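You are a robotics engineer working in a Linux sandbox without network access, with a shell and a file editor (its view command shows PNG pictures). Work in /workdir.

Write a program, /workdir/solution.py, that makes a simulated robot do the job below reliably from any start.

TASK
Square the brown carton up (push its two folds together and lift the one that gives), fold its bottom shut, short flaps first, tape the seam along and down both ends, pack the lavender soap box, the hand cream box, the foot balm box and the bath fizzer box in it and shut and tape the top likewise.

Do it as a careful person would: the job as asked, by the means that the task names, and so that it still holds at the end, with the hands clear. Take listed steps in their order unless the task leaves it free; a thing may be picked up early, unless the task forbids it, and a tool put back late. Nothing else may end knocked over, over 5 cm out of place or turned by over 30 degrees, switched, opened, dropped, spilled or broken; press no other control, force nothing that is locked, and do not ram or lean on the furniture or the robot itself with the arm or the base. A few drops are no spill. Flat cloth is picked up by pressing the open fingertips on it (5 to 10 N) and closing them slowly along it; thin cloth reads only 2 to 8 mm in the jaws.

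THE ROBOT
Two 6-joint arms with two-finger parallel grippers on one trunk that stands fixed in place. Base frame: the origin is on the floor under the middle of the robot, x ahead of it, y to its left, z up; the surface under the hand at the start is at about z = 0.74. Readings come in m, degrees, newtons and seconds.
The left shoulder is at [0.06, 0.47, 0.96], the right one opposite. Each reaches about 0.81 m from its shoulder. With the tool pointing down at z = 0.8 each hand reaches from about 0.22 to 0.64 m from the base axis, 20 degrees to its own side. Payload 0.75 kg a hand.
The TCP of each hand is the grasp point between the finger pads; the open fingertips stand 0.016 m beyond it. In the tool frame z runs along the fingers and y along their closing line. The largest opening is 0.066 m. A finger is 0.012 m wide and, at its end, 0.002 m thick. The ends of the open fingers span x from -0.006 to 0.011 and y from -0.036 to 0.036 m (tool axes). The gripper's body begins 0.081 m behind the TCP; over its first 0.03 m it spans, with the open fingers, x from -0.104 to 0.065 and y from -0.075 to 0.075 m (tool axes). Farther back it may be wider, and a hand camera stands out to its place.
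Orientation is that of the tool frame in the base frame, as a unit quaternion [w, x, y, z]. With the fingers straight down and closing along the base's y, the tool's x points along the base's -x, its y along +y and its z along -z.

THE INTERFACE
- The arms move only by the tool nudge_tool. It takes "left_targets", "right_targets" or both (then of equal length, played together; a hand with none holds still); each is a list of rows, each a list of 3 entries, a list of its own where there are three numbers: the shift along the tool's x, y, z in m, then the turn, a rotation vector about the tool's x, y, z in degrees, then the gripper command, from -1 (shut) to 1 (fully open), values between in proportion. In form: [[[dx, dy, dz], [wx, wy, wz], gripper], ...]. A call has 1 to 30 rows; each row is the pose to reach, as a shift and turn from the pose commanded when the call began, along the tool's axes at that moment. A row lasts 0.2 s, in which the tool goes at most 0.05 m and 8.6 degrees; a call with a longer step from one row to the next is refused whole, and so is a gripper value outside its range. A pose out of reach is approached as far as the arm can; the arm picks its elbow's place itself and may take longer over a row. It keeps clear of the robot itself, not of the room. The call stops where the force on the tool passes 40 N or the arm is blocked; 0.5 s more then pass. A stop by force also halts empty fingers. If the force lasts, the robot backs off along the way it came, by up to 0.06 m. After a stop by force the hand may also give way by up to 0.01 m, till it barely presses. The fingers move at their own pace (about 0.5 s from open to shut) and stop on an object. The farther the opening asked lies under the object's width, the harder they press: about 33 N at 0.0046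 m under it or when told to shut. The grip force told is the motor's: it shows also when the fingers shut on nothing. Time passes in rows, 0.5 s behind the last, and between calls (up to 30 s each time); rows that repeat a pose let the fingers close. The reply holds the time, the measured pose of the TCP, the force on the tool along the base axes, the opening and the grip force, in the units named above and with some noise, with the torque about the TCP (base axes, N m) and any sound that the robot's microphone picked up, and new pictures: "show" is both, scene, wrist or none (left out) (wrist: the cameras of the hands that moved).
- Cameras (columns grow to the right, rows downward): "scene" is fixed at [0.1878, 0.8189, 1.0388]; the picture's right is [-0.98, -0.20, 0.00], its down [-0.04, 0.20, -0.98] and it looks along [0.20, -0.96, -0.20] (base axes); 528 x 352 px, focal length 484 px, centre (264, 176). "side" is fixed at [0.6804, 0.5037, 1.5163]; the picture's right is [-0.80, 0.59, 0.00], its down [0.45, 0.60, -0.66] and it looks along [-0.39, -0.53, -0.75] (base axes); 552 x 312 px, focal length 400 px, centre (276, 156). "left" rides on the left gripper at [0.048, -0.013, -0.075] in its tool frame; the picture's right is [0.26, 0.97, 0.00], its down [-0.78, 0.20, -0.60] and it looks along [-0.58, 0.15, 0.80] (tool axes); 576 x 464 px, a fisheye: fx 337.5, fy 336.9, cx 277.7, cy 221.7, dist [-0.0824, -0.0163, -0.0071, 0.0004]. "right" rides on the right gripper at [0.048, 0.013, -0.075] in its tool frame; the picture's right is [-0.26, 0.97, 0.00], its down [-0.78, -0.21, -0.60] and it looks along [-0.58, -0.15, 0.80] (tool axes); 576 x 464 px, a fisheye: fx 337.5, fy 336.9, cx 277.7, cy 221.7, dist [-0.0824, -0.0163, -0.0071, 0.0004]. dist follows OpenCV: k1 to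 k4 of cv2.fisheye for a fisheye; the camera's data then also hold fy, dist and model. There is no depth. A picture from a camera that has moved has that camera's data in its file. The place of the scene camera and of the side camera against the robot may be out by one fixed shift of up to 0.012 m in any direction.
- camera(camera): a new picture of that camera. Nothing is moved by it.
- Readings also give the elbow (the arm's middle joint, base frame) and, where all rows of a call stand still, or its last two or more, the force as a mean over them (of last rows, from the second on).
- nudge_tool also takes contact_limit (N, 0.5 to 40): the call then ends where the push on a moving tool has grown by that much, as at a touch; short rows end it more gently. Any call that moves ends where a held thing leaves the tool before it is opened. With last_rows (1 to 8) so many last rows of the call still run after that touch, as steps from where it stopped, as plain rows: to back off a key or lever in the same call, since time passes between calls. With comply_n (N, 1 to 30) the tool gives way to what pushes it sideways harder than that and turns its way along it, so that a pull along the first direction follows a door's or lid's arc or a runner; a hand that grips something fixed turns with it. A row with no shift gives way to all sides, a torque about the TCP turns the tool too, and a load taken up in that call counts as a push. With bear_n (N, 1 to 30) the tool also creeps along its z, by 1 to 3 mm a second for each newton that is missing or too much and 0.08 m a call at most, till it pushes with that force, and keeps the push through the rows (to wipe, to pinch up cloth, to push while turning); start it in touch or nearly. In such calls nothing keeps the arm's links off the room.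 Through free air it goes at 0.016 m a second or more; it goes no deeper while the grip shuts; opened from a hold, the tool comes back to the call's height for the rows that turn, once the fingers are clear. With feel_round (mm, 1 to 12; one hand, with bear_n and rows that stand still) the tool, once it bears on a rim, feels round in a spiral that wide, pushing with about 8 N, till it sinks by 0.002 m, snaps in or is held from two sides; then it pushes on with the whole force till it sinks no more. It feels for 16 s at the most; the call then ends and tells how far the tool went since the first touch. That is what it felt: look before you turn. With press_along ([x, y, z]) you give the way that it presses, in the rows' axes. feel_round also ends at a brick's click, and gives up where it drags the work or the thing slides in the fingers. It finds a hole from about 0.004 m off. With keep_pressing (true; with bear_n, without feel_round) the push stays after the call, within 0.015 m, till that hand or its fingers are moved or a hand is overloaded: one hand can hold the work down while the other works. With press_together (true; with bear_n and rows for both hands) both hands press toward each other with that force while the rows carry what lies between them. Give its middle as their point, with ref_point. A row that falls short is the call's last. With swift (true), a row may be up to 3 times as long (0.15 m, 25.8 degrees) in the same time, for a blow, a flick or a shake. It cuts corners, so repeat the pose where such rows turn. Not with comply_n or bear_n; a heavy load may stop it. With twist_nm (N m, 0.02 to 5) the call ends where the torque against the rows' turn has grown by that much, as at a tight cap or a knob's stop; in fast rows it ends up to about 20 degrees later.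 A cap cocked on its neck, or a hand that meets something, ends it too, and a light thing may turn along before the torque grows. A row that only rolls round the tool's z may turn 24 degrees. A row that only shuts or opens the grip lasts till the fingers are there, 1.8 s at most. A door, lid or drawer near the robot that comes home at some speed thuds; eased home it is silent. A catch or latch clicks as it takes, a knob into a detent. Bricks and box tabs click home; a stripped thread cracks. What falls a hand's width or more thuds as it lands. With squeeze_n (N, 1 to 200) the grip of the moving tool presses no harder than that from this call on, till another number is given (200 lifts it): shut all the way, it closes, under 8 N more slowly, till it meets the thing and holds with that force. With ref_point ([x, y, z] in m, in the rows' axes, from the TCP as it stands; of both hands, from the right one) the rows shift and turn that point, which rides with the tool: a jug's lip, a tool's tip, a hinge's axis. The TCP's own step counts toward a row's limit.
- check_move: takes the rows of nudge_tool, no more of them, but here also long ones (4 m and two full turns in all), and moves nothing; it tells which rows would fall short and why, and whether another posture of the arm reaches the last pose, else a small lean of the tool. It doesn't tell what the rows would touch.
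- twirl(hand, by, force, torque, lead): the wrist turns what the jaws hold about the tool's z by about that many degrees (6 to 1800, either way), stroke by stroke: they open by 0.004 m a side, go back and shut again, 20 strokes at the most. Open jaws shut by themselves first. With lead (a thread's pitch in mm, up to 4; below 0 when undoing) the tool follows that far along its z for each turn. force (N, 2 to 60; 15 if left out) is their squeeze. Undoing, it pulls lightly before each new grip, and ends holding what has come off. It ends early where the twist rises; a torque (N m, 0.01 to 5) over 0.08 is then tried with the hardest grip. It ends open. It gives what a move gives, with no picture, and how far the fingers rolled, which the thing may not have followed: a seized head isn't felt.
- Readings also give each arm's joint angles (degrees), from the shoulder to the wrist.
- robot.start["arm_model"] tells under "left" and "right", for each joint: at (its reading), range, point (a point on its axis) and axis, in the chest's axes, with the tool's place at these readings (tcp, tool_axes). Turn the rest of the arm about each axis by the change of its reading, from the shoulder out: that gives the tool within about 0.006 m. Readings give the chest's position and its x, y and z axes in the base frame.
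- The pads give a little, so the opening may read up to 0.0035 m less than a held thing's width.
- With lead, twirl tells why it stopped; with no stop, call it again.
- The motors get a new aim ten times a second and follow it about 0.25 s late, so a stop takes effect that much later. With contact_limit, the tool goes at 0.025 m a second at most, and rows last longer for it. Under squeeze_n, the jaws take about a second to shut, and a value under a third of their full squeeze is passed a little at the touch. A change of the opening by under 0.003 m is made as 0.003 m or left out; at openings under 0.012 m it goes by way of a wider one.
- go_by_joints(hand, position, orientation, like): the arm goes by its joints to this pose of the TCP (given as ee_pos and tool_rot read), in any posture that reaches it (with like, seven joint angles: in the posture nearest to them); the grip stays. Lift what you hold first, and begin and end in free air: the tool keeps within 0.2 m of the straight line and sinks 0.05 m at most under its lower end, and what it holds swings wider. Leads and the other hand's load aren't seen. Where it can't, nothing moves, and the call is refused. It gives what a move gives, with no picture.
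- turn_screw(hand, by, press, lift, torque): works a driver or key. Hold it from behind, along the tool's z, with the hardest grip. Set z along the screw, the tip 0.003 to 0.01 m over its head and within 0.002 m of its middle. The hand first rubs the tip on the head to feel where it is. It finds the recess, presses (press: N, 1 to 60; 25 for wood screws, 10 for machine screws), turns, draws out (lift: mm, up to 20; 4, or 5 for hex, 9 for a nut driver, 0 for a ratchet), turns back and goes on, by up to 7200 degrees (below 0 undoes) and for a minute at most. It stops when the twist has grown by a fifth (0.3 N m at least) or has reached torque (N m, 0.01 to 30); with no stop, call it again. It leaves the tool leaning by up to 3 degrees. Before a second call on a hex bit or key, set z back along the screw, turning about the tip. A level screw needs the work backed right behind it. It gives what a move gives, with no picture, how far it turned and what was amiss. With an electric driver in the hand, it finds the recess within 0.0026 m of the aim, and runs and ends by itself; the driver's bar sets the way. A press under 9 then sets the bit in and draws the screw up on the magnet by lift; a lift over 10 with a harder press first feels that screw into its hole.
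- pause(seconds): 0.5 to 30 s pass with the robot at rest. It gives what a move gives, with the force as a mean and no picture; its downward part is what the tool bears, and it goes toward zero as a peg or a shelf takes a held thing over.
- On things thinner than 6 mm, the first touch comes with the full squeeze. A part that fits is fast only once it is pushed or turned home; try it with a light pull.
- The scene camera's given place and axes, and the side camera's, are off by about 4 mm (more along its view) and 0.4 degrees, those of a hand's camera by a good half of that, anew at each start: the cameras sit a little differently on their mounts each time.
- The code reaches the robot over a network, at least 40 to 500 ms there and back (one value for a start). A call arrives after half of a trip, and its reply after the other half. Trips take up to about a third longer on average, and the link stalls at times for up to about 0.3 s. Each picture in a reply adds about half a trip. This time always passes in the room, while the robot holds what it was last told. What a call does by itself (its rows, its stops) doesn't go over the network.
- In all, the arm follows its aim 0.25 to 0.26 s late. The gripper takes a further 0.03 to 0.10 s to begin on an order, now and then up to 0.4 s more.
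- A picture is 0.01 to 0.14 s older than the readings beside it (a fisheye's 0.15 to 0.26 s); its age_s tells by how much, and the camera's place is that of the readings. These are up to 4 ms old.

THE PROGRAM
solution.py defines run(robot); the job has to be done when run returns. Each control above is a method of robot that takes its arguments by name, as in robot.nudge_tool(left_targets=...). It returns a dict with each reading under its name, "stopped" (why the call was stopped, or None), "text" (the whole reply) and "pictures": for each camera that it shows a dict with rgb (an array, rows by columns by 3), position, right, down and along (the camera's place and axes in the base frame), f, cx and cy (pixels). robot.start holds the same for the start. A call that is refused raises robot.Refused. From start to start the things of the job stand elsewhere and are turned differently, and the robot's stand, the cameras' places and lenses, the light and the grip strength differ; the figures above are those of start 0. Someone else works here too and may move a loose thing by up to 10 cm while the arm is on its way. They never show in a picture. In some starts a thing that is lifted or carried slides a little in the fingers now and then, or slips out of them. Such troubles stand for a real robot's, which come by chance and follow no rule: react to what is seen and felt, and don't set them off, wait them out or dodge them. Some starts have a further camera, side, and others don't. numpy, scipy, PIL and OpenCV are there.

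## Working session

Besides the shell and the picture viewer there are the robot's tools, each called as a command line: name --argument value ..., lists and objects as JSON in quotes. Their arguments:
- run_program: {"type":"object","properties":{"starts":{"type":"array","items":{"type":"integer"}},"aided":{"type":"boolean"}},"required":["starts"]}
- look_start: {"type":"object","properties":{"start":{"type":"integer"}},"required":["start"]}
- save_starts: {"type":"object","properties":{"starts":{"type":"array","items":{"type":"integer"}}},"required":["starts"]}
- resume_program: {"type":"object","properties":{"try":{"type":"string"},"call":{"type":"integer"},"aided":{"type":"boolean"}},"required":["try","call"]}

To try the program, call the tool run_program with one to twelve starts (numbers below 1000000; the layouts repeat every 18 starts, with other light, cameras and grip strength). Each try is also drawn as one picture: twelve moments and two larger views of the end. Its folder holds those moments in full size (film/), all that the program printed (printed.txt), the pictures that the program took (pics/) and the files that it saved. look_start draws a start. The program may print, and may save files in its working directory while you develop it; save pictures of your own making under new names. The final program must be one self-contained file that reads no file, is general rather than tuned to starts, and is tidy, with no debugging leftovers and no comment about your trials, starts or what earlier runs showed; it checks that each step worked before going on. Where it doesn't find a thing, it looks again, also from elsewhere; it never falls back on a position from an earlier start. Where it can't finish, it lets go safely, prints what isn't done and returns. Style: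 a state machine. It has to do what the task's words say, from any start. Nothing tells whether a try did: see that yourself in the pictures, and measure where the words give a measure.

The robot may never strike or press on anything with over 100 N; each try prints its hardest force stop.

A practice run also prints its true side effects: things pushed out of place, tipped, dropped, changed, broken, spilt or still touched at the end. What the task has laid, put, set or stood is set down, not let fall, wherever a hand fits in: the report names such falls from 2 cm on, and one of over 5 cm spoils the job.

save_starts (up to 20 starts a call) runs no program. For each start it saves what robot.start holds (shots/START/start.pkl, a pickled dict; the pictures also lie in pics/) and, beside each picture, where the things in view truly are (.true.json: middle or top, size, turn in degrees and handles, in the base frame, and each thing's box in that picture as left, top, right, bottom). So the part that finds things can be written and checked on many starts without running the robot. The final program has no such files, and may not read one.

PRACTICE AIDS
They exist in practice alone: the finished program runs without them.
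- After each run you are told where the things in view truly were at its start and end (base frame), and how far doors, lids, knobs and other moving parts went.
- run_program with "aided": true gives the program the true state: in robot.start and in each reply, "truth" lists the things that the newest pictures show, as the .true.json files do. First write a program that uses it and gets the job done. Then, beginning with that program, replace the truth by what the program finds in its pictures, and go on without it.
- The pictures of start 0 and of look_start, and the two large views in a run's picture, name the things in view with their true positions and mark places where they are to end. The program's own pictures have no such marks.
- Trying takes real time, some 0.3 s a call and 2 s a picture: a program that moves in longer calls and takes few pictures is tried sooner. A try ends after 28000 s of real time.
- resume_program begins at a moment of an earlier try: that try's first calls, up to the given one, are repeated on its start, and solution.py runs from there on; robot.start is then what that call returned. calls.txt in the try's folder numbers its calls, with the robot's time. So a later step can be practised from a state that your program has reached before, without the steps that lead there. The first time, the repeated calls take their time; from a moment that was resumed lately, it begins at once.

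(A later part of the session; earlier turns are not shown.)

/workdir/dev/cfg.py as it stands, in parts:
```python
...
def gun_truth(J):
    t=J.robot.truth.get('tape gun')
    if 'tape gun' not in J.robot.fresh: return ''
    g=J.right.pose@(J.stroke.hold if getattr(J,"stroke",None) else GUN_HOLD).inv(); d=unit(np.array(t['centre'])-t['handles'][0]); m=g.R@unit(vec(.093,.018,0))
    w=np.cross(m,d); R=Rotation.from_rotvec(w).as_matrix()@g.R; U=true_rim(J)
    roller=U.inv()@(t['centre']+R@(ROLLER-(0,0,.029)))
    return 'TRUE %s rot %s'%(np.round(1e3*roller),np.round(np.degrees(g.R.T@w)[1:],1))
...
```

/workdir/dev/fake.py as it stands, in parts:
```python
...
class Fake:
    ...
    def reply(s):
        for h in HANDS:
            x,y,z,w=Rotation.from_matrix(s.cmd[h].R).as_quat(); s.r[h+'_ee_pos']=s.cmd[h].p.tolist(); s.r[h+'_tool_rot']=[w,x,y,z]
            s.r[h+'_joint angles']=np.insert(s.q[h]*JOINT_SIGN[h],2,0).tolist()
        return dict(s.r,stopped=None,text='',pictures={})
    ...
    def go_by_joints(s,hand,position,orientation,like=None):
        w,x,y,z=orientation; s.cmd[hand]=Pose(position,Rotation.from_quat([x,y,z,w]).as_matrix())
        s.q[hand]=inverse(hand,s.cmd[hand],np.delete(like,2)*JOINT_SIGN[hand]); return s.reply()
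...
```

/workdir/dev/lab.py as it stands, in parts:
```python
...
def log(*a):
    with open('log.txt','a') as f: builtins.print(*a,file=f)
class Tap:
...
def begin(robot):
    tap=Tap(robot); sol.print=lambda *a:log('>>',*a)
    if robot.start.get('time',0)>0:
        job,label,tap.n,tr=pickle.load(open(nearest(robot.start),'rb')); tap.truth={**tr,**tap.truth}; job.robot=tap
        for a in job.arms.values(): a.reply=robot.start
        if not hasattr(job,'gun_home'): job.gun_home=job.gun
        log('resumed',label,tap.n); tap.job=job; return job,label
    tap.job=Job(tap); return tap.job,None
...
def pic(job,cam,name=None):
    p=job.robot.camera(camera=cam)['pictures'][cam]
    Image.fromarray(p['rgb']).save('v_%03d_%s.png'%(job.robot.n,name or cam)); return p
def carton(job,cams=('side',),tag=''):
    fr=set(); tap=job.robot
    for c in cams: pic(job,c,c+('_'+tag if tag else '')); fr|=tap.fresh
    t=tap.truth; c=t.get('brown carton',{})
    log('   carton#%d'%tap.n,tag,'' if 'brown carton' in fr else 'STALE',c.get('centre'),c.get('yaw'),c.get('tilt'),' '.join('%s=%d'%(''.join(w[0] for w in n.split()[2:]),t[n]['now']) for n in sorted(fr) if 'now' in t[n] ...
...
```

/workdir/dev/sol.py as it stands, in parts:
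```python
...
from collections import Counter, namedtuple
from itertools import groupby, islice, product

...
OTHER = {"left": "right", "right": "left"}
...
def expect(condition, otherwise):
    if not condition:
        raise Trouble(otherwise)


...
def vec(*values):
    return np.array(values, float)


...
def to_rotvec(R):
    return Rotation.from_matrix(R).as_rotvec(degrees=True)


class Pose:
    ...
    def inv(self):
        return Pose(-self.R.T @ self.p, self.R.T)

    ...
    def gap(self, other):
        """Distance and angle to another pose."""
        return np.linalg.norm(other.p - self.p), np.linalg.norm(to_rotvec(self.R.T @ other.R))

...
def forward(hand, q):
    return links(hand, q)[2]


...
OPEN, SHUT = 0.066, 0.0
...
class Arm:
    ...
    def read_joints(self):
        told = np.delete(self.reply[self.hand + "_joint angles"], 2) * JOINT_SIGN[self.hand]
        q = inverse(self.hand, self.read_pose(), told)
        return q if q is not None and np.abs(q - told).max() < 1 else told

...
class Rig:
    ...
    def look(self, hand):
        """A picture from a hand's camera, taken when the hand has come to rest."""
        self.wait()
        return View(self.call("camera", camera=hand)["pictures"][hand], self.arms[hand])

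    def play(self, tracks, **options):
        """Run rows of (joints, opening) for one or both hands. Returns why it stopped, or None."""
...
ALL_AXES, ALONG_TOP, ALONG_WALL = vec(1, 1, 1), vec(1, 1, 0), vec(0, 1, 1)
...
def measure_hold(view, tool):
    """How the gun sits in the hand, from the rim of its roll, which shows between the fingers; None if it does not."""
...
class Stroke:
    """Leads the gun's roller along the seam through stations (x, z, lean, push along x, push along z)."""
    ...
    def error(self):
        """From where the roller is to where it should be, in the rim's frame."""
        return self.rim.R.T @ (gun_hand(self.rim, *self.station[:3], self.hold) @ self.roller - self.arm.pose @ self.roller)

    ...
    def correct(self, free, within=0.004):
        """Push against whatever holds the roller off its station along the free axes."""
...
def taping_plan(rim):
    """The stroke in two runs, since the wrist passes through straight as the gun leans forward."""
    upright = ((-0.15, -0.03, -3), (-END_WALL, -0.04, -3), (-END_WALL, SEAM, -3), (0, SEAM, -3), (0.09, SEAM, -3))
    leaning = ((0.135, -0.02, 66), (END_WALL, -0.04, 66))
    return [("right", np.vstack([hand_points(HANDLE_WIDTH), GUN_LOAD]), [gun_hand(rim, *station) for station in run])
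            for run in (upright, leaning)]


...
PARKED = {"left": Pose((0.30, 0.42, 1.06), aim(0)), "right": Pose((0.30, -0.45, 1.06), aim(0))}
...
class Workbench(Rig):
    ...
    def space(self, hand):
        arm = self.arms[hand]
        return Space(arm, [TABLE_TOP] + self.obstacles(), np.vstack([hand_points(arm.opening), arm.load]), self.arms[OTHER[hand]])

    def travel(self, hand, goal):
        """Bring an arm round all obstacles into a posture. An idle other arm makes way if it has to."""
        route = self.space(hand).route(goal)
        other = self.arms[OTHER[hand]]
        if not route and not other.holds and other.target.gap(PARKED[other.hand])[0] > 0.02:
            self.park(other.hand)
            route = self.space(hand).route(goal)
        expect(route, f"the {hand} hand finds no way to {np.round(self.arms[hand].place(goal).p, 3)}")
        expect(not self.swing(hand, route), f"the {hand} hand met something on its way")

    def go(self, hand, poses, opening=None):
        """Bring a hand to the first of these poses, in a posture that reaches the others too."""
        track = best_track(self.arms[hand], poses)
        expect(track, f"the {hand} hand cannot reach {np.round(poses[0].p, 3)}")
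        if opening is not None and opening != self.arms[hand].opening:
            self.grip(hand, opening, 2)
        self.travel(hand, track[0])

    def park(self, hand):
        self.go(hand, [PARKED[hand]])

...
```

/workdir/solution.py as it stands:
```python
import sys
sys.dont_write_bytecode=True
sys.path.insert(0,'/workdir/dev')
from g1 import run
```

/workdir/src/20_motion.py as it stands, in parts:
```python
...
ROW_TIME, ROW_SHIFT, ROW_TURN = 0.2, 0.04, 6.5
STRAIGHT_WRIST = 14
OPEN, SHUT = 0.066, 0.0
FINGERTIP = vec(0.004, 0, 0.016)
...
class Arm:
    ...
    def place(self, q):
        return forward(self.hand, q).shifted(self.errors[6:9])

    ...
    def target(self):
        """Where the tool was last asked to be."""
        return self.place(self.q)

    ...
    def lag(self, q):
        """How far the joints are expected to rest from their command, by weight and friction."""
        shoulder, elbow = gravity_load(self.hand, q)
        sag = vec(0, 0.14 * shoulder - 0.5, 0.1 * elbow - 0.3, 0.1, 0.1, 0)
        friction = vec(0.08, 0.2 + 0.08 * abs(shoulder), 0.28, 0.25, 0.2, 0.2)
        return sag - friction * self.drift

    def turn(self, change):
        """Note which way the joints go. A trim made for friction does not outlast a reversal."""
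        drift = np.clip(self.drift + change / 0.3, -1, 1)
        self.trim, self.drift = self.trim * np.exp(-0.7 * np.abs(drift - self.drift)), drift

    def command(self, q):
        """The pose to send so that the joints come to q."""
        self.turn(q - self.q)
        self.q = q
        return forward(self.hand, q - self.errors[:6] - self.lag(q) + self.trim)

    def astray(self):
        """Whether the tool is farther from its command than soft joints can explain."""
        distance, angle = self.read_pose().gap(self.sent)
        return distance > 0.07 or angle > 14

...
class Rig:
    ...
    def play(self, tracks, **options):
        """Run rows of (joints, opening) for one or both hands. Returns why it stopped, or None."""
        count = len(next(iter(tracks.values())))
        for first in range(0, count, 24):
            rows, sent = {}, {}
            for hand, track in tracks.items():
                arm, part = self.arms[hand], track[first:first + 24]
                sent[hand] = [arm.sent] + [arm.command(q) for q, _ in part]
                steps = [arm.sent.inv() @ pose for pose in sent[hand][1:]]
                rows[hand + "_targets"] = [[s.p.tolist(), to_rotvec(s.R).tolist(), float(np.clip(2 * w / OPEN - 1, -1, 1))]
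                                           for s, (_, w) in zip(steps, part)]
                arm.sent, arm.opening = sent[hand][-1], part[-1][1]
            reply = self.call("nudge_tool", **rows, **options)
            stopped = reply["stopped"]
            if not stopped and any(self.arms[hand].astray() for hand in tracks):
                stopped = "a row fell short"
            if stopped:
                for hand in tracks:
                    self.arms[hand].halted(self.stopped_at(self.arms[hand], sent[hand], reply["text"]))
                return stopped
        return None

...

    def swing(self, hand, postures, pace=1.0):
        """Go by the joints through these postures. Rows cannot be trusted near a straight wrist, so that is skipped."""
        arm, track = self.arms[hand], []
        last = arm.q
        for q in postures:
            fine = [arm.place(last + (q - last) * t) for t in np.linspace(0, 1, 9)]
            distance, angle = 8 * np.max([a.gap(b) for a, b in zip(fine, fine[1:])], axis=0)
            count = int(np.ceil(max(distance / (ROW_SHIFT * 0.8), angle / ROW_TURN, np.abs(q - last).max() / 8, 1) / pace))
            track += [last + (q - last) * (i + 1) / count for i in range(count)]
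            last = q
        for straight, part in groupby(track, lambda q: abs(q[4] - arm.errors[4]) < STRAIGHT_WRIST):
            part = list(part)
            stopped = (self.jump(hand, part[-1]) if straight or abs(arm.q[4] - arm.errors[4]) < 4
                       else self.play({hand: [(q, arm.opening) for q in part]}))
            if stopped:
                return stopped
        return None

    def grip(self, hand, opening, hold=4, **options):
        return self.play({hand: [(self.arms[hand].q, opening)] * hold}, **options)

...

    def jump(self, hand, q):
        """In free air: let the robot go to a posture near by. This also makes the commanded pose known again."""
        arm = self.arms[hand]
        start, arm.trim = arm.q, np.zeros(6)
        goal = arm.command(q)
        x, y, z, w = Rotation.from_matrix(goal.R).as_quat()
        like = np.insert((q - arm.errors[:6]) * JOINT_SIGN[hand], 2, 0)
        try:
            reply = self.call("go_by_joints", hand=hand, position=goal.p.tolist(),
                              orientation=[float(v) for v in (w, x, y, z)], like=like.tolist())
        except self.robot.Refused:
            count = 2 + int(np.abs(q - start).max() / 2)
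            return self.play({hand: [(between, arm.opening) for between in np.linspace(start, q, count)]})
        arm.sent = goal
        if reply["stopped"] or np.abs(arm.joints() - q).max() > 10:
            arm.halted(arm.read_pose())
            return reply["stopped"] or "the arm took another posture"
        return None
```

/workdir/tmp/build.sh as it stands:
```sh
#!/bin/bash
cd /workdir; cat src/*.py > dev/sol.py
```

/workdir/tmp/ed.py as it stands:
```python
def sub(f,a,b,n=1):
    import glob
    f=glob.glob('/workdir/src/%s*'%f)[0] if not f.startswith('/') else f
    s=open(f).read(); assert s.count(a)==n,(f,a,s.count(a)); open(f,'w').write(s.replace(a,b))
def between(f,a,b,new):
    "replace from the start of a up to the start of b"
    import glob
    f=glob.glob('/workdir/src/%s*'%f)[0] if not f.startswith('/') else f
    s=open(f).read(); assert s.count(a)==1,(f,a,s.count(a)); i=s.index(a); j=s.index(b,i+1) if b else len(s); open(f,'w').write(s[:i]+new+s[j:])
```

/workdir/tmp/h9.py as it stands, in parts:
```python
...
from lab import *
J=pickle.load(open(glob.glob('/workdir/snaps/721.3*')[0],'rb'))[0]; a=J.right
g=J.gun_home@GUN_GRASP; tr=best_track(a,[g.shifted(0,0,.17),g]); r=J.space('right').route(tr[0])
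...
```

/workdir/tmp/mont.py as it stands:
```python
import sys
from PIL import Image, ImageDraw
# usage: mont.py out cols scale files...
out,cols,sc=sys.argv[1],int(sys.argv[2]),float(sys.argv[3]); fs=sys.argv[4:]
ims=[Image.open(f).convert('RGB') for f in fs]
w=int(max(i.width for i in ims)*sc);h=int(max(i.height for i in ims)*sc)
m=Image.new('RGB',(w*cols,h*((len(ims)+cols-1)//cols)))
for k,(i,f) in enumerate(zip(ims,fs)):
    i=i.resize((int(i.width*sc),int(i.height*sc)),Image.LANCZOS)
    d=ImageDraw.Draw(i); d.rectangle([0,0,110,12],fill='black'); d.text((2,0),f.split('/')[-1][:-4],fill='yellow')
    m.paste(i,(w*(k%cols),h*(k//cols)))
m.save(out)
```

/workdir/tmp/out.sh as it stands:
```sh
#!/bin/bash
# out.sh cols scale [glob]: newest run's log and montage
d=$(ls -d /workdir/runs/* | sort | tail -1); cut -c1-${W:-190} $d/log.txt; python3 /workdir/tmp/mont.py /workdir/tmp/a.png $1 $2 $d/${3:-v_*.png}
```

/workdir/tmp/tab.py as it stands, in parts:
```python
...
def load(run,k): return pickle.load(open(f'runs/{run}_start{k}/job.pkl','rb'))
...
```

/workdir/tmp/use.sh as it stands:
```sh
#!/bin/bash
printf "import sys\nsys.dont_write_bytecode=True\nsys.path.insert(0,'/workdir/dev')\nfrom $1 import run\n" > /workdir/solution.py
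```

View /workdir/tmp/a.png

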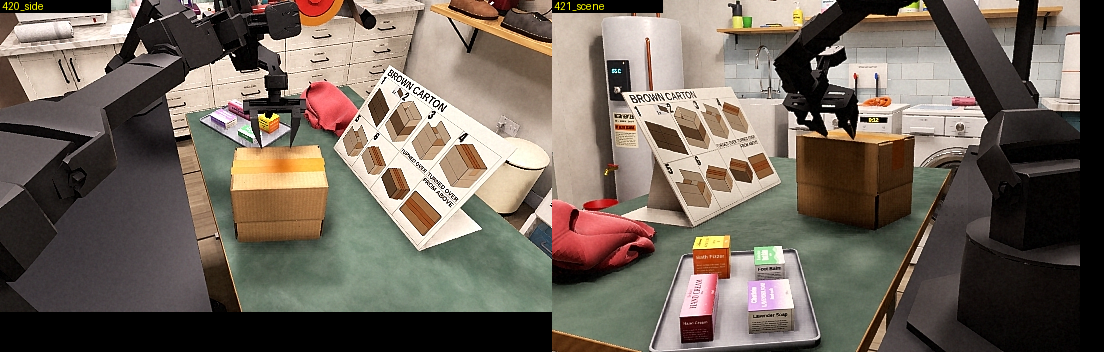

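```bash
cd /workdir; cat > dev/g3.py <<'E'
from lab import *
import glob,traceback
def run(robot):
  try:
    tap=Tap(robot); J=pickle.load(open(glob.glob('/workdir/snaps/721.3*')[0],'rb'))[0]; J.robot=tap; tap.job=J; tap.verbose=False
    for a in J.arms.values(): a.reply=robot.start
    v=np.array([l.split() for l in open('/workdir/runs/066_start1/rec.txt') if l.startswith('361 1')][0],float)
    a=J.right; q0=v[2:8]; a.sent=forward('right',q0); a.drift,a.trim,a.q=v[20:26],v[26:32],v[32:38]+a.errors[:6]
    q1=vec(45.264,-0.722,98.372,61.877,11.879,8.596)
    def chk(tag,Q):
        S=[a.sent.inv()@forward('right',q) for q in Q]
        r=robot.check_move(right_targets=[[s.p.tolist(),to_rotvec(s.R).tolist(),-1.] for s in S]); log(tag,r['text'][:330].replace('\n',' | '))
    for n in (28,15,8,5,3,1): chk('line %d'%n,np.linspace(q0,q1,n+1)[1:])
    for n in (28,14,7,4,1): chk('pure %d'%n,np.linspace(q0,q0+(0,0,0,0,30,0),n+1)[1:])
    for tag,q in (('12',q1),('pure',q0+(0,0,0,0,30,0)),('far',vec(25,3,102,35,40,7)),('same side',q0+(-5,0,0,0,-5,0))):
        g=forward('right',q); x,y,z,w=Rotation.from_matrix(g.R).as_quat()
        try:
            r=robot.go_by_joints(hand='right',position=g.p.tolist(),orientation=[w,x,y,z],like=np.insert(q,2,0).tolist()); log(tag,'ok',r['right_joint angles'],r['stopped'])
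        except robot.Refused as e: log(tag,'refused',e)
  except Exception: log(traceback.format_exc())
E
bash tmp/use.sh g3
```

```text
(no output)
```

resume_program --try "066_start1" --call 361 --aided true

```text
start 1: the program ran to its end; ended at 734 s after 15 calls; force stops 0; side effects: care carton back bottom is still touched; care gun is still touched; picture: runs/067_start1/film.png
truly, at the start (base frame, m): brown carton middle [0.446, -0.038, 0.742], turned -105.0 degrees; lavender soap box middle [0.355, 0.338, 0.759], turned -62.0 degrees; brown carton inside top [0.403, -0.027, 0.813], turned -105.0 degrees; hand cream box middle [0.432, 0.373, 0.761], turned -62.0 degrees; foot balm box middle [0.416, 0.214, 0.758], turned -62.0 degrees; bath fizzer box middle [0.494, 0.247, 0.769], turned -62.0 degrees; brown carton left bottom flap middle [0.374, 0.012, 0.748], turned to 0.0 degrees (shut 90.0, open 0.0); brown carton front bottom flap middle [0.362, -0.016, 0.742], turned to 0.0 degrees (shut 90.0, open 0.0); brown carton left wall middle [0.454, -0.009, 0.748], turned to 2.0 degrees (shut 90.0, open 0.0); brown carton back bottom flap middle [0.327, -0.152, 0.751], turned to 0.0 degrees (shut 90.0, open 0.0); brown carton back wall middle [0.41, -0.174, 0.751], turned to 178.0 degrees (shut 90.0, open 0.0); brown carton right bottom flap middle [0.323, -0.182, 0.744], turned to -0.0 degrees (shut 90.0, open 0.0); brown carton left top flap middle [0.533, -0.03, 0.748], turned to 0.0 degrees (shut 90.0, open 0.0); brown carton front top flap middle [0.529, -0.06, 0.742], turned to 0.0 degrees (shut 90.0, open 0.0); brown carton right wall middle [0.402, -0.203, 0.744], turned to 2.0 degrees (shut 90.0, open 0.0); brown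 carton back top flap middle [0.494, -0.196, 0.751], turned to 0.0 degrees (shut 90.0, open 0.0)
truly, at the end (base frame, m): brown carton middle [0.362, -0.17, 0.861], turned -17.0 degrees; lavender soap box middle [0.354, 0.38, 0.759], turned -62.0 degrees; brown carton inside top [0.383, -0.101, 0.906], turned -17.0 degrees; hand cream box middle [0.432, 0.416, 0.761], turned -62.0 degrees; foot balm box middle [0.416, 0.257, 0.758], turned -62.0 degrees; bath fizzer box middle [0.494, 0.29, 0.769], turned -62.0 degrees; brown carton back bottom flap middle [0.396, -0.068, 0.912], turned to 90.8 degrees (shut 90.0, open 0.0); brown carton back wall middle [0.407, -0.033, 0.861], turned to 91.4 degrees (shut 90.0, open 0.0); tape gun middle [0.519, -0.17, 1.036], turned 14.0 degrees; brown carton right bottom flap middle [0.448, -0.12, 0.903], turned to 99.1 degrees (shut 90.0, open 0.0); brown carton front bottom flap middle [0.372, -0.136, 0.912], turned to 90.9 degrees (shut 90.0, open 0.0); brown carton left wall middle [0.287, -0.072, 0.861], turned to 88.6 degrees (shut 90.0, open 0.0); brown carton right wall middle [0.482, -0.131, 0.861], turned to 88.6 degrees (shut 90.0, open 0.0); brown carton back top flap middle [0.406, -0.034, 0.775], turned to 1.2 degrees (shut 90.0, open 0.0); brown carton left top flap middle [0.287, -0.072, 0.779], turned to -0.0 degrees (shut 90.0, open 0.0); brown carton right top flap middle [0.481, -0.132, 0.779], turned to 0.0 degrees (shut 90.0, open 0.0)
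truly, parts that move: brown carton left bottom flap turns from 90 (shut) to 0 (open) degrees: 0 at the start, 0 to 105 on the way, 101.6 at the end; brown carton front bottom flap turns from 90 (shut) to 0 (open) degrees: 0 at the start, 0 to 91 on the way, 90.9 at the end; brown carton left wall turns from 90 (shut) to 0 (open) degrees: 2 at the start, 2 to 88.6 on the way, 88.6 at the end; brown carton back bottom flap turns from 90 (shut) to 0 (open) degrees: 0 at the start, 0 to 90.8 on the way, 90.8 at the end; brown carton back wall turns from 90 (shut) to 0 (open) degrees: 178 at the start, 91.4 to 178 on the way, 91.4 at the end; brown carton right bottom flap turns from 90 (shut) to 0 (open) degrees: -0 at the start, -0 to 99.1 on the way, 99.1 at the end; brown carton left top flap turns from 90 (shut) to 0 (open) degrees: 0 at the start, 0 to 0 on the way, -0 at the end; brown carton front top flap turns from 90 (shut) to 0 (open) degrees: 0 at the start, 0 to 0 on the way, 0 at the end
```

```bash
cd /workdir; cat runs/067_start1/log.txt
```

```text
line 28 every row is in reach
line 15 every row is in reach
line 8 every row is in reach
line 5 every row is in reach
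line 3 every row is in reach
line 1 right hand would fall short: row 1 (row 1: the arm can't take that pose from this posture; short by 0.073 m and 17.0 degrees; another posture of the arm reaches the last pose)
pure 28 every row is in reach
pure 14 every row is in reach
pure 7 every row is in reach
pure 4 every row is in reach
pure 1 every row is in reach
12 refused it found no way there; nothing moved
pure ok [66.0, -3.7, 0.0, 95.2, 88.7, 13.7, 13.0] None
far ok [24.7, 4.0, 0.0, 102.0, 35.1, 40.7, 7.7] None
same side refused it found no way there; nothing moved
```

```bash
cd /workdir; cat > dev/g3.py <<'E'
from lab import *
import glob,traceback
def run(robot):
  try:
    tap=Tap(robot); J=pickle.load(open(glob.glob('/workdir/snaps/721.3*')[0],'rb'))[0]; J.robot=tap; tap.job=J; tap.verbose=False
    for a in J.arms.values(): a.reply=robot.start
    v=np.array([l.split() for l in open('/workdir/runs/066_start1/rec.txt') if l.startswith('361 1')][0],float)
    a=J.right; a.sent=forward('right',v[2:8]); a.drift,a.trim,a.q=v[20:26],v[26:32]*0,v[32:38]+a.errors[:6]
    E=a.errors[:6]
    def line(q,n): return J.play({'right':[(x,SHUT) for x in np.linspace(a.q,q+E,n+1)[1:]]})
    def cross(tag,qa,qb,n):
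        for q in (qb,qa):
            s=line(q,n); off=np.abs(a.read_joints()-q).max()
            log(tag,n,'to %+d'%q[4],s,'off %.1f'%off,np.round(a.read_joints()) if s or off>3 else '',[l[60:200] for l in tap.last['text'].split('\n') if 'short' in l])
            if s or off>3:
                x=a.read_joints(); a.q=x+E; x[4]=q[4]; s=line(x,3); log('   pure',s,np.round(a.read_joints())); s=line(q,14); log('   on',s,np.round(a.read_joints()))
    q0,q1=vec(66,-4.4,94.5,89,-16,10),vec(45.3,-0.7,98.4,62,12,8.6)
    for n in (15,8,6): cross('A',q0,q1,n)
    q0,q1=vec(25,-10,90,89,-15,10),vec(10,-5,95,50,15,40)
    line(vec(25,-10,90,89,15,10),14); line(q0,5)
    for n in (20,10,6): cross('B',q0,q1,n)
    q1=vec(25,-10,90,89,15,10)
    for n in (15,5): cross('P',q0,q1,n)
    q1=vec(15,-10,90,20,15,40)
    for n in (20,10): cross('C',q0,q1,n)
  except Exception: log(traceback.format_exc())
E

```

```text
(no output)
```

resume_program --try "066_start1" --call 361 --aided true

```text
start 1: the program ran to its end; ended at 832 s after 38 calls; force stops 0; side effects: care carton back bottom is still touched; care gun is still touched; picture: runs/068_start1/film.png
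truly, at the start (base frame, m): brown carton middle [0.446, -0.038, 0.742], turned -105.0 degrees; lavender soap box middle [0.355, 0.338, 0.759], turned -62.0 degrees; brown carton inside top [0.403, -0.027, 0.813], turned -105.0 degrees; hand cream box middle [0.432, 0.373, 0.761], turned -62.0 degrees; foot balm box middle [0.416, 0.214, 0.758], turned -62.0 degrees; bath fizzer box middle [0.494, 0.247, 0.769], turned -62.0 degrees; brown carton left bottom flap middle [0.374, 0.012, 0.748], turned to 0.0 degrees (shut 90.0, open 0.0); brown carton front bottom flap middle [0.362, -0.016, 0.742], turned to 0.0 degrees (shut 90.0, open 0.0); brown carton left wall middle [0.454, -0.009, 0.748], turned to 2.0 degrees (shut 90.0, open 0.0); brown carton back bottom flap middle [0.327, -0.152, 0.751], turned to 0.0 degrees (shut 90.0, open 0.0); brown carton back wall middle [0.41, -0.174, 0.751], turned to 178.0 degrees (shut 90.0, open 0.0); brown carton right bottom flap middle [0.323, -0.182, 0.744], turned to -0.0 degrees (shut 90.0, open 0.0); brown carton left top flap middle [0.533, -0.03, 0.748], turned to 0.0 degrees (shut 90.0, open 0.0); brown carton front top flap middle [0.529, -0.06, 0.742], turned to 0.0 degrees (shut 90.0, open 0.0); brown carton right wall middle [0.402, -0.203, 0.744], turned to 2.0 degrees (shut 90.0, open 0.0); brown carton back top flap middle [0.494, -0.196, 0.751], turned to 0.0 degrees (shut 90.0, open 0.0)
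truly, at the end (base frame, m): brown carton middle [0.362, -0.17, 0.861], turned -17.0 degrees; lavender soap box middle [0.354, 0.38, 0.759], turned -62.0 degrees; brown carton inside top [0.383, -0.101, 0.906], turned -17.0 degrees; hand cream box middle [0.432, 0.416, 0.761], turned -62.0 degrees; foot balm box middle [0.416, 0.257, 0.758], turned -62.0 degrees; bath fizzer box middle [0.494, 0.29, 0.769], turned -62.0 degrees; brown carton back bottom flap middle [0.396, -0.068, 0.912], turned to 90.8 degrees (shut 90.0, open 0.0); brown carton back wall middle [0.407, -0.033, 0.861], turned to 91.4 degrees (shut 90.0, open 0.0); tape gun middle [0.535, -0.366, 1.361], turned -53.0 degrees; brown carton left bottom flap middle [0.32, -0.083, 0.902], turned to 100.5 degrees (shut 90.0, open 0.0); brown carton right bottom flap middle [0.448, -0.12, 0.903], turned to 99.1 degrees (shut 90.0, open 0.0); brown carton front bottom flap middle [0.372, -0.136, 0.912], turned to 90.7 degrees (shut 90.0, open 0.0); brown carton left wall middle [0.287, -0.072, 0.861], turned to 88.6 degrees (shut 90.0, open 0.0); brown carton back top flap middle [0.406, -0.034, 0.775], turned to 1.1 degrees (shut 90.0, open 0.0); brown carton left top flap middle [0.287, -0.072, 0.779], turned to -0.0 degrees (shut 90.0, open 0.0); brown carton right top flap middle [0.481, -0.132, 0.779], turned to 0.0 degrees (shut 90.0, open 0.0)
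truly, parts that move: brown carton left bottom flap turns from 90 (shut) to 0 (open) degrees: 0 at the start, 0 to 102 on the way, 100.5 at the end; brown carton front bottom flap turns from 90 (shut) to 0 (open) degrees: 0 at the start, 0 to 90.9 on the way, 90.7 at the end; brown carton left wall turns from 90 (shut) to 0 (open) degrees: 2 at the start, 2 to 88.6 on the way, 88.6 at the end; brown carton back bottom flap turns from 90 (shut) to 0 (open) degrees: 0 at the start, 0 to 90.8 on the way, 90.8 at the end; brown carton back wall turns from 90 (shut) to 0 (open) degrees: 178 at the start, 91.4 to 178 on the way, 91.4 at the end; brown carton right bottom flap turns from 90 (shut) to 0 (open) degrees: -0 at the start, -0 to 99.1 on the way, 99.1 at the end; brown carton left top flap turns from 90 (shut) to 0 (open) degrees: 0 at the start, 0 to 0 on the way, -0 at the end; brown carton front top flap turns from 90 (shut) to 0 (open) degrees: 0 at the start, 0 to 0 on the way, 0 at the end
```

```bash
cd /workdir; cut -c1-250 runs/068_start1/log.txt
```

```text
A 15 to +12 None off 2.5  []
A 15 to -16 None off 3.3 [ 66.  -4.  95.  88. -16.  13.] []
   pure None [ 66.  -4.  96.  87. -16.  17.]
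   on None [ 66.  -4.  96.  89. -17.  13.]
A 8 to +12 None off 2.1  []
A 8 to -16 None off 2.5  []
A 6 to +12 None off 4.2 [45. -1. 99. 66. 12.  6.] []
   pure None [ 45.  -1. 100.  69.  13.   4.]
   on None [ 45.  -1. 100.  65.  12.   8.]
A 6 to -16 None off 2.4  []
B 20 to +15 a row fell short off 20.6 [17. -8. 93. 71. -1. 27.] ["ow 10 (row 10: the arm can't take that pose from this posture; short by 0.007 m and 1.0 degrees)"]
   pure None [17. -7. 93. 67. 15. 30.]
   on None [10. -5. 95. 50. 15. 40.]
B 20 to -15 None off 2.9  []
B 10 to +15 None off 1.2  []
B 10 to -15 None off 3.1 [ 25.  -9.  91.  86. -15.  13.] []
   pure None [ 25.  -9.  91.  83. -15.  16.]
   on None [ 25.  -9.  91.  87. -15.  12.]
B 6 to +15 None off 3.1 [10. -5. 95. 47. 15. 43.] []
   pure None [10. -5. 95. 44. 16. 45.]
   on None [10. -4. 95. 48. 16. 43.]
B 6 to -15 None off 5.8 [ 25. -10.  92.  84. -15.  16.] []
   pure None [ 26. -10.  92.  82. -15.  17.]
   on None [ 25. -10.  91.  86. -15.  14.]
P 15 to +15 None off 3.0  []
P 15 to -15 None off 3.3 [ 25. -10.  90.  86. -15.  13.] []
   pure None [ 25. -10.  90.  84. -15.  16.]
   on None [ 25. -10.  90.  86. -15.  14.]
P 5 to +15 None off 0.7  []
P 5 to -15 None off 2.1  []
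C 20 to +15 None off 1.5  []
C 20 to -15 None off 2.6  []
C 10 to +15 None off 1.3  []
C 10 to -15 None off 3.9 [ 25. -10.  91.  85. -15.  14.] []
   pure None [ 25. -10.  91.  83. -15.  16.]
   on None [ 25. -10.  91.  86. -15.  13.]
```

```bash
cd /workdir/tmp; cat > e.py <<'E'
from ed import *
sub('10','groupby, islice','islice')
sub('20','STRAIGHT_WRIST = 14\n','FELL_SHORT = "a row fell short"\n')
sub('20','''        """The pose to send so that the joints come to q."""
        self.turn(q - self.q)
        self.q = q
        return forward(self.hand, q - self.errors[:6] - self.lag(q) + self.trim)
''','''        """The pose to send so that the joints come to q. It steps over a straight wrist, on which a row would stall."""
        self.turn(q - self.q)
        self.q = q
        sent = q - self.errors[:6] - self.lag(q) + self.trim
        sent[4] = np.copysign(max(abs(sent[4]), 1.5), sent[4])
        return forward(self.hand, sent)
''')
sub('20','''            if not stopped and any(self.arms[hand].astray() for hand in tracks):
                stopped = "a row fell short"
''','''            if not stopped and ("out of reach" in reply["text"] or any(self.arms[hand].astray() for hand in tracks)):
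                stopped = FELL_SHORT
''')
between('20','    def swing(','    def grip(','''    def swing(self, hand, postures):
        """Go by the joints through these postures."""
        arm, track = self.arms[hand], []
        for last, q in zip([arm.q] + postures, postures):
            fine = [arm.place(between) for between in np.linspace(last, q, 9)]
            distance, angle = 8 * np.max([a.gap(b) for a, b in zip(fine, fine[1:])], axis=0)
            straight = np.abs(np.linspace(last[4], q[4], 50) - arm.errors[4]).min() < 4
            rows = max(distance / (ROW_SHIFT * 0.8), angle / ROW_TURN, np.abs(q - last).max() / 8, 1) * (1.5 if straight else 1)
            track += list(np.linspace(last, q, 1 + int(np.ceil(rows)))[1:])
        return self.play({hand: [(q, arm.opening) for q in track]})

''')
s=open('/workdir/src/20_motion.py').read(); i=s.index('\n    def jump('); open('/workdir/src/20_motion.py','w').write(s[:i])
between('70','        route = self.space(hand).route(goal)\n        other','    def go(','''        other = self.arms[OTHER[hand]]
        for _ in range(3):
            route = self.space(hand).route(goal)
            if not route and not other.holds and other.target.gap(PARKED[other.hand])[0] > 0.02:
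                self.park(other.hand)
                route = self.space(hand).route(goal)
            expect(route, f"the {hand} hand finds no way to {np.round(self.arms[hand].place(goal).p, 3)}")
            stopped = self.swing(hand, route)
            if stopped != FELL_SHORT:
                break
        expect(not stopped, f"the {hand} hand was stopped on its way: {stopped}")

''')
E
python3 e.py; cd ..; bash tmp/build.sh; bash tmp/use.sh g1; grep -n "jump\|pace" src/*.py | grep -v space | grep -v Space; grep -n "swing(" src/*
```

```text
src/50_views.py:84:        jumps = [(a.place == b.place) * np.dot(p.gap(q), (1, 0.002))
src/50_views.py:86:        for cut in np.argsort(jumps)[::-1][:3]:
src/20_motion.py:199:    def swing(self, hand, postures):
src/70_bench.py:61:            stopped = self.swing(hand, route)
```

resume_program --try "066_start1" --call 360 --aided true

```text
start 1: the program ran to its end; ended at 869 s after 62 calls; force stops 1, the hardest at 40 N; side effects: none; picture: runs/069_start1/film.png
truly, at the start (base frame, m): brown carton middle [0.446, -0.038, 0.742], turned -105.0 degrees; lavender soap box middle [0.355, 0.338, 0.759], turned -62.0 degrees; brown carton inside top [0.403, -0.027, 0.813], turned -105.0 degrees; hand cream box middle [0.432, 0.373, 0.761], turned -62.0 degrees; foot balm box middle [0.416, 0.214, 0.758], turned -62.0 degrees; bath fizzer box middle [0.494, 0.247, 0.769], turned -62.0 degrees; brown carton left bottom flap middle [0.374, 0.012, 0.748], turned to 0.0 degrees (shut 90.0, open 0.0); brown carton front bottom flap middle [0.362, -0.016, 0.742], turned to 0.0 degrees (shut 90.0, open 0.0); brown carton left wall middle [0.454, -0.009, 0.748], turned to 2.0 degrees (shut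 90.0, open 0.0); brown carton back bottom flap middle [0.327, -0.152, 0.751], turned to 0.0 degrees (shut 90.0, open 0.0); brown carton back wall middle [0.41, -0.174, 0.751], turned to 178.0 degrees (shut 90.0, open 0.0); brown carton right bottom flap middle [0.323, -0.182, 0.744], turned to -0.0 degrees (shut 90.0, open 0.0); brown carton left top flap middle [0.533, -0.03, 0.748], turned to 0.0 degrees (shut 90.0, open 0.0); brown carton front top flap middle [0.529, -0.06, 0.742], turned to 0.0 degrees (shut 90.0, open 0.0); brown carton right wall middle [0.402, -0.203, 0.744], turned to 2.0 degrees (shut 90.0, open 0.0); brown carton back top flap middle [0.494, -0.196, 0.751], turned to 0.0 degrees (shut 90.0, open 0.0)
truly, at the end (base frame, m): brown carton middle [0.402, -0.186, 0.792], turned 161.0 degrees; lavender soap box middle [0.354, 0.38, 0.759], turned -62.0 degrees; hand cream box middle [0.432, 0.416, 0.761], turned -62.0 degrees; foot balm box middle [0.416, 0.257, 0.758], turned -62.0 degrees; bath fizzer box middle [0.494, 0.29, 0.769], turned -62.0 degrees; brown carton front top flap middle [0.402, -0.185, 0.879], turned to 1.5 degrees (shut 90.0, open 0.0); brown carton left top flap middle [0.52, -0.149, 0.875], turned to -0.1 degrees (shut 90.0, open 0.0); brown carton back top flap middle [0.444, -0.05, 0.879], turned to 1.5 degrees (shut 90.0, open 0.0); brown carton right top flap middle [0.326, -0.085, 0.875], turned to 0.1 degrees (shut 90.0, open 0.0); brown carton left wall middle [0.52, -0.149, 0.792], turned to 88.6 degrees (shut 90.0, open 0.0); brown carton back wall middle [0.444, -0.049, 0.792], turned to 91.4 degrees (shut 90.0, open 0.0); brown carton left bottom flap middle [0.486, -0.139, 0.751], turned to 99.1 degrees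 (shut 90.0, open 0.0); brown carton right wall middle [0.326, -0.085, 0.792], turned to 88.6 degrees (shut 90.0, open 0.0); brown carton back bottom flap middle [0.433, -0.082, 0.742], turned to 90.7 degrees (shut 90.0, open 0.0); brown carton right bottom flap middle [0.36, -0.095, 0.75], turned to 97.5 degrees (shut 90.0, open 0.0); tape gun middle [0.47, -0.428, 0.769], turned 0.0 degrees
truly, parts that move: brown carton left bottom flap turns from 90 (shut) to 0 (open) degrees: 0 at the start, 0 to 105 on the way, 99.1 at the end; brown carton front bottom flap turns from 90 (shut) to 0 (open) degrees: 0 at the start, 0 to 91 on the way, 90.8 at the end; brown carton left wall turns from 90 (shut) to 0 (open) degrees: 2 at the start, 2 to 88.6 on the way, 88.6 at the end; brown carton back bottom flap turns from 90 (shut) to 0 (open) degrees: 0 at the start, 0 to 90.8 on the way, 90.7 at the end; brown carton back wall turns from 90 (shut) to 0 (open) degrees: 178 at the start, 91.4 to 178 on the way, 91.4 at the end; brown carton right bottom flap turns from 90 (shut) to 0 (open) degrees: -0 at the start, -0 to 99.1 on the way, 97.5 at the end; brown carton left top flap turns from 90 (shut) to 0 (open) degrees: 0 at the start, -0.1 to 0 on the way, -0.1 at the end; brown carton front top flap turns from 90 (shut) to 0 (open) degrees: 0 at the start, 0 to 1.5 on the way, 1.5 at the end
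```

```bash
cd /workdir; W=200 tmp/out.sh 2 1 't_*.png' | grep -v 'heard: rip'
```

```text
resumed return_gun 360
>> return gun
   cpu 1.9
   box#382 [ 0.384 -0.102  0.861] yaw -17.7 up [-0.002  0.001 -1.   ] rms 0.9 bbf=90 btf=1 bw=91 fbf=90 ftf=0 lbf=101 ltf=0 lw=88 rbf=99
   est centre [ 0.382 -0.109  0.861] yaw 162.7 skew 1.8 [93. 90. 94. 87.]
SNAP turn_over call 383 t 778.1
>> turn over
   fit#389 [ 0.384 -0.111  0.911] yaw 162.9 skew 2.0 [ 91. 119.  90.  87.] share 0.80 n 309 moved [ 2. -2.]
   ! 402 stopped in row 4 (left hand): the force on the tool passed its limit at 40 N (the readings are from after the stop); the commanded pose is now the measured one
   fit#411 [ 0.406 -0.124  0.845] yaw 161.4 skew -16.5 [  2. -10.  -2.  -8.] share 0.43 n 389 moved [ 23. -13.]
   fit#411 [ 0.388 -0.145  0.845] yaw 74.3 skew 2.9 [-0. 32. 20. -1.] share 0.53 n 364 moved [ -2. -29.]
   fit#411 [ 0.434 -0.103  0.845] yaw 83.7 skew 14.0 [-29.   1.  -1.  26.] share 0.36 n 457 moved [20. 14.]
   fit#411 [ 0.409 -0.09   0.845] yaw 69.6 skew -2.0 [-2. -2.  7. 30.] share 0.40 n 420 moved [19.  1.]
   fit#411 [ 0.388 -0.145  0.845] yaw 74.4 skew 2.8 [-1. 32.  9. -0.] share 0.56 n 353 moved [-2. -4.]
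   fit#411 [ 0.364 -0.123  0.845] yaw 116.3 skew 45.2 [-10.   2.  -1.  -2.] share 0.37 n 374 moved [-26.  -6.]
   fit#411 [ 0.413 -0.121  0.845] yaw 39.6 skew -6.7 [-22.  13.  20.  22.] share 0.24 n 452 moved [24. -4.]
   cpu 5.5
   box#414 [ 0.423 -0.117  0.792] yaw 162.1 up [ 0. -0.  1.] rms 1.0 btf=1 bw=91 ftf=1 ltf=0 lw=88 rtf=0 rw=88
   est centre [ 0.388 -0.145  0.794] yaw 74.4 skew 2.8 [-1. 32.  9. -0.]
SNAP spread_flaps call 415 t 858.2
>> spread flaps
   fit#419 [ 0.386 -0.145  0.845] yaw -106.2 skew -1.3 [11. -0. -1. 32.] share 0.22 n 41 moved [-2.  0.]
TROUBLE the carton has been moved ['File "/workdir/dev/sol.py", line 1745, in carry_carton', 'File "/workdir/dev/sol.py", line 1720, in pinch', 'File "/workdir/dev/sol.py", line 1671, in check_carton'
#419 t=866.5  l e[-0.5  1.   1.9] 1.3° F[ 4.  -1.5  1.4] w66.0 r e[-1.6 -2.1  6.5] 0.6° F[-3.8 -2.5 -0.8] w65.8
   box#422 [ 0.423 -0.117  0.792] yaw 162.1 up [ 0.001 -0.003  1.   ] rms 1.0 bbf=90 btf=1 bw=91 ftf=1 lbf=99 ltf=0 lw=88 rbf=97 rtf=0 rw=88
   est centre [ 0.388 -0.145  0.794] yaw -105.6 skew 0.0 [ 9. -0. -1. 32.]
```

```bash
cd /workdir; d=runs/069_start1; python3 tmp/mont.py tmp/a.png 2 1 $d/t_*.png; python3 tmp/mont.py tmp/b.png 3 0.9 $d/f_411*.png $d/f_389*; grep -E '^(39[6-9]|40[0-5]) ' $d/rec.txt | cut -d' ' -f1,2,9-17; sed -n 400,404p $d/calls.txt
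```

```text
396 0 -38.09 41.882 79.19 -63.039 54.794 107.658 4.1 -2.0 -1.9
396 1 12.904 40.134 138.113 -53.829 -89.961 -155.898 -1.6 -0.5 -1.2
397 0 -38.236 41.727 79.742 -63.751 54.499 108.524 6.4 -4.3 -2.7
397 1 12.587 39.764 138.014 -53.985 -89.796 -155.584 -0.1 -0.4 -5.5
398 0 -41.35 43.656 74.953 -62.769 52.412 104.01 3.8 7.9 0.4
398 1 18.413 39.771 134.929 -47.408 -87.878 -153.143 -6.4 -10.5 1.3
399 0 -41.526 44.135 75.203 -63.458 52.551 104.941 3.6 7.7 1.5
399 1 23.853 33.295 142.048 -32.899 -78.664 -64.915 -1.8 -7.6 1.6
400 0 -40.721 47.486 75.308 -68.079 51.165 110.661 -1.5 16.0 15.9
400 1 20.206 24.796 130.869 -70.028 -45.66 42.136 -5.7 -10.0 2.4
401 0 -40.657 48.12 74.767 -69.326 51.142 112.151 -6.1 21.4 23.9
401 1 18.466 29.282 125.775 -80.078 -47.579 56.978 -7.2 -13.0 2.5
403 0 -37.401 50.152 79.946 -69.262 52.14 119.818 -1.7 0.4 1.0
403 1 12.525 30.676 130.272 -81.834 -50.329 49.097 2.6 1.5 -5.4
404 0 -37.413 50.265 79.995 -69.202 52.104 119.671 -1.6 0.3 1.9
404 1 12.515 30.6 130.331 -81.858 -50.33 49.119 2.3 1.5 -4.3
405 0 -40.691 30.174 57.665 -14.398 86.646 79.913 1.5 -1.4 -2.3
405 1 12.479 30.543 130.289 -82.103 -50.304 49.374 1.8 1.5 -3.6
400 829.7 s nudge_tool
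401 831.1 s nudge_tool
402 832.7 s nudge_tool
403 835.0 s nudge_tool
404 836.6 s nudge_tool
```

View /workdir/tmp/a.png

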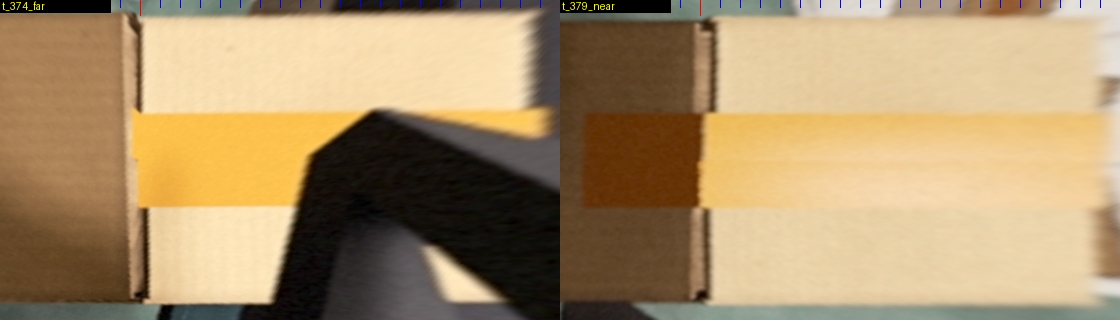

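View /workdir/tmp/b.png

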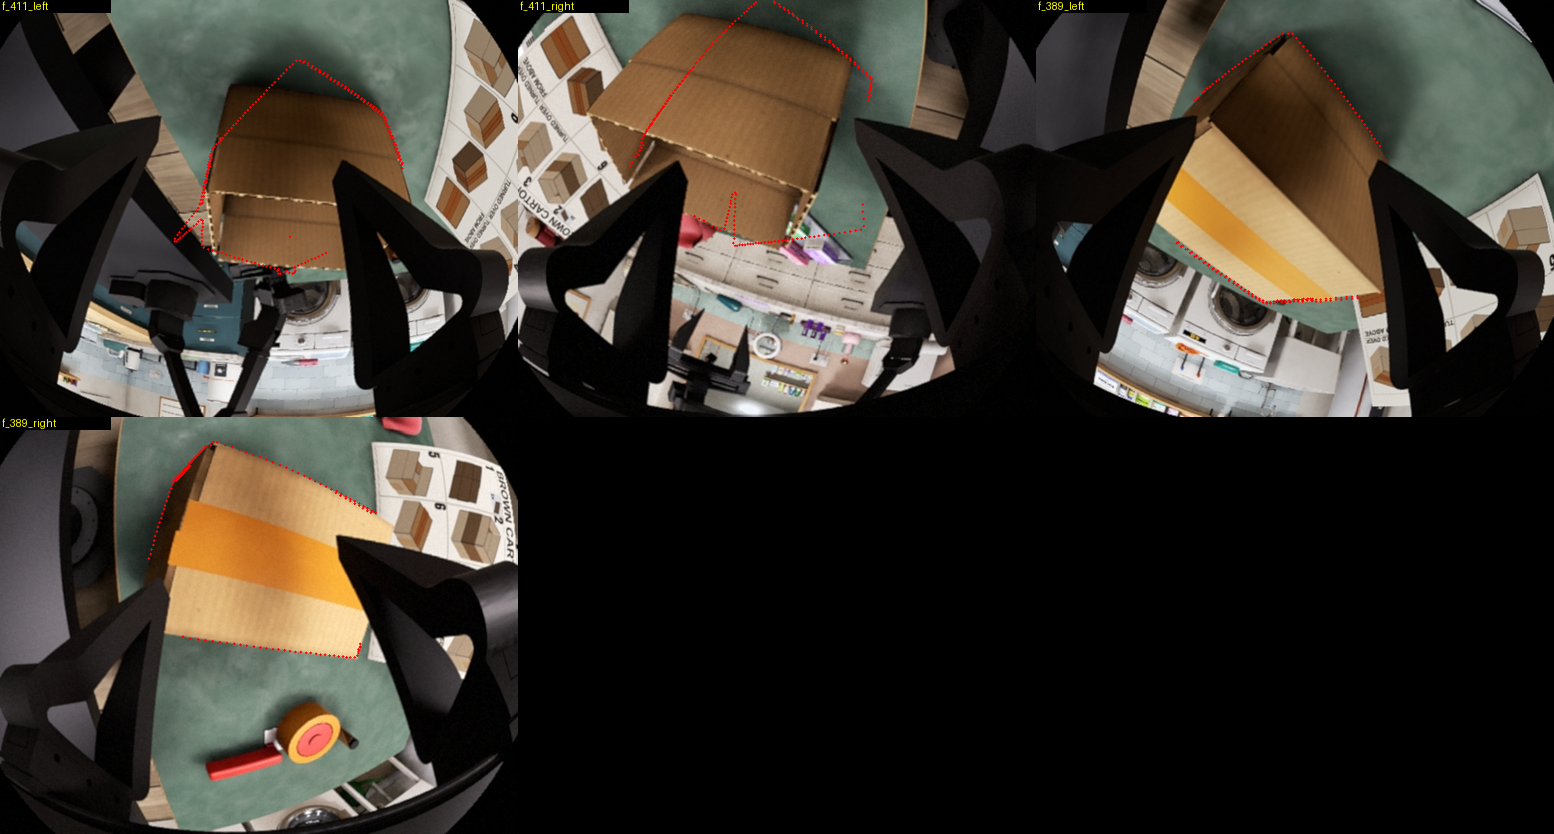

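```bash
cd /workdir; cat > dev/g3.py <<'E'
from lab import *
import glob,traceback,cfg
def run(robot):
  try:
    J,label=begin(robot); rim=J.carton.rim
    J.go("right", taping_plan(rim)[0][2])
    hold = measure_hold(J.look("right"), J.right.pose)
    t = J.stroke = Stroke(J, rim, hold, (-0.15, -0.03, -3, 0, 0))
    def show():
        pic(J,'scene'); log('#%d'%J.robot.n,np.round(t.station*(1e3,1e3,1,1,1)),'err',np.round(1e3*t.error()),'w %.1f'%(1e3*t.arm.width),'F',np.round(t.rim.R.T@t.arm.force),cfg.gun_truth(J))
    for x in (-.092,-.08,-.068,-.056):
        t.run((-0.128, -0.045, -3, 0, 0),speed=.05); t.correct(ALL_AXES); show()
        t.run((x,-.045,-3,5,0),speed=.02); show()
        t.run((x,-.005,-3,5,0),speed=.02); show()
        if 'rip' in t.heard: break
        t.run((-0.128, -0.01, -3, 0, 0),speed=.05)
  except Exception: log(traceback.format_exc())
E
bash tmp/use.sh g3
```

```text
(no output)
```

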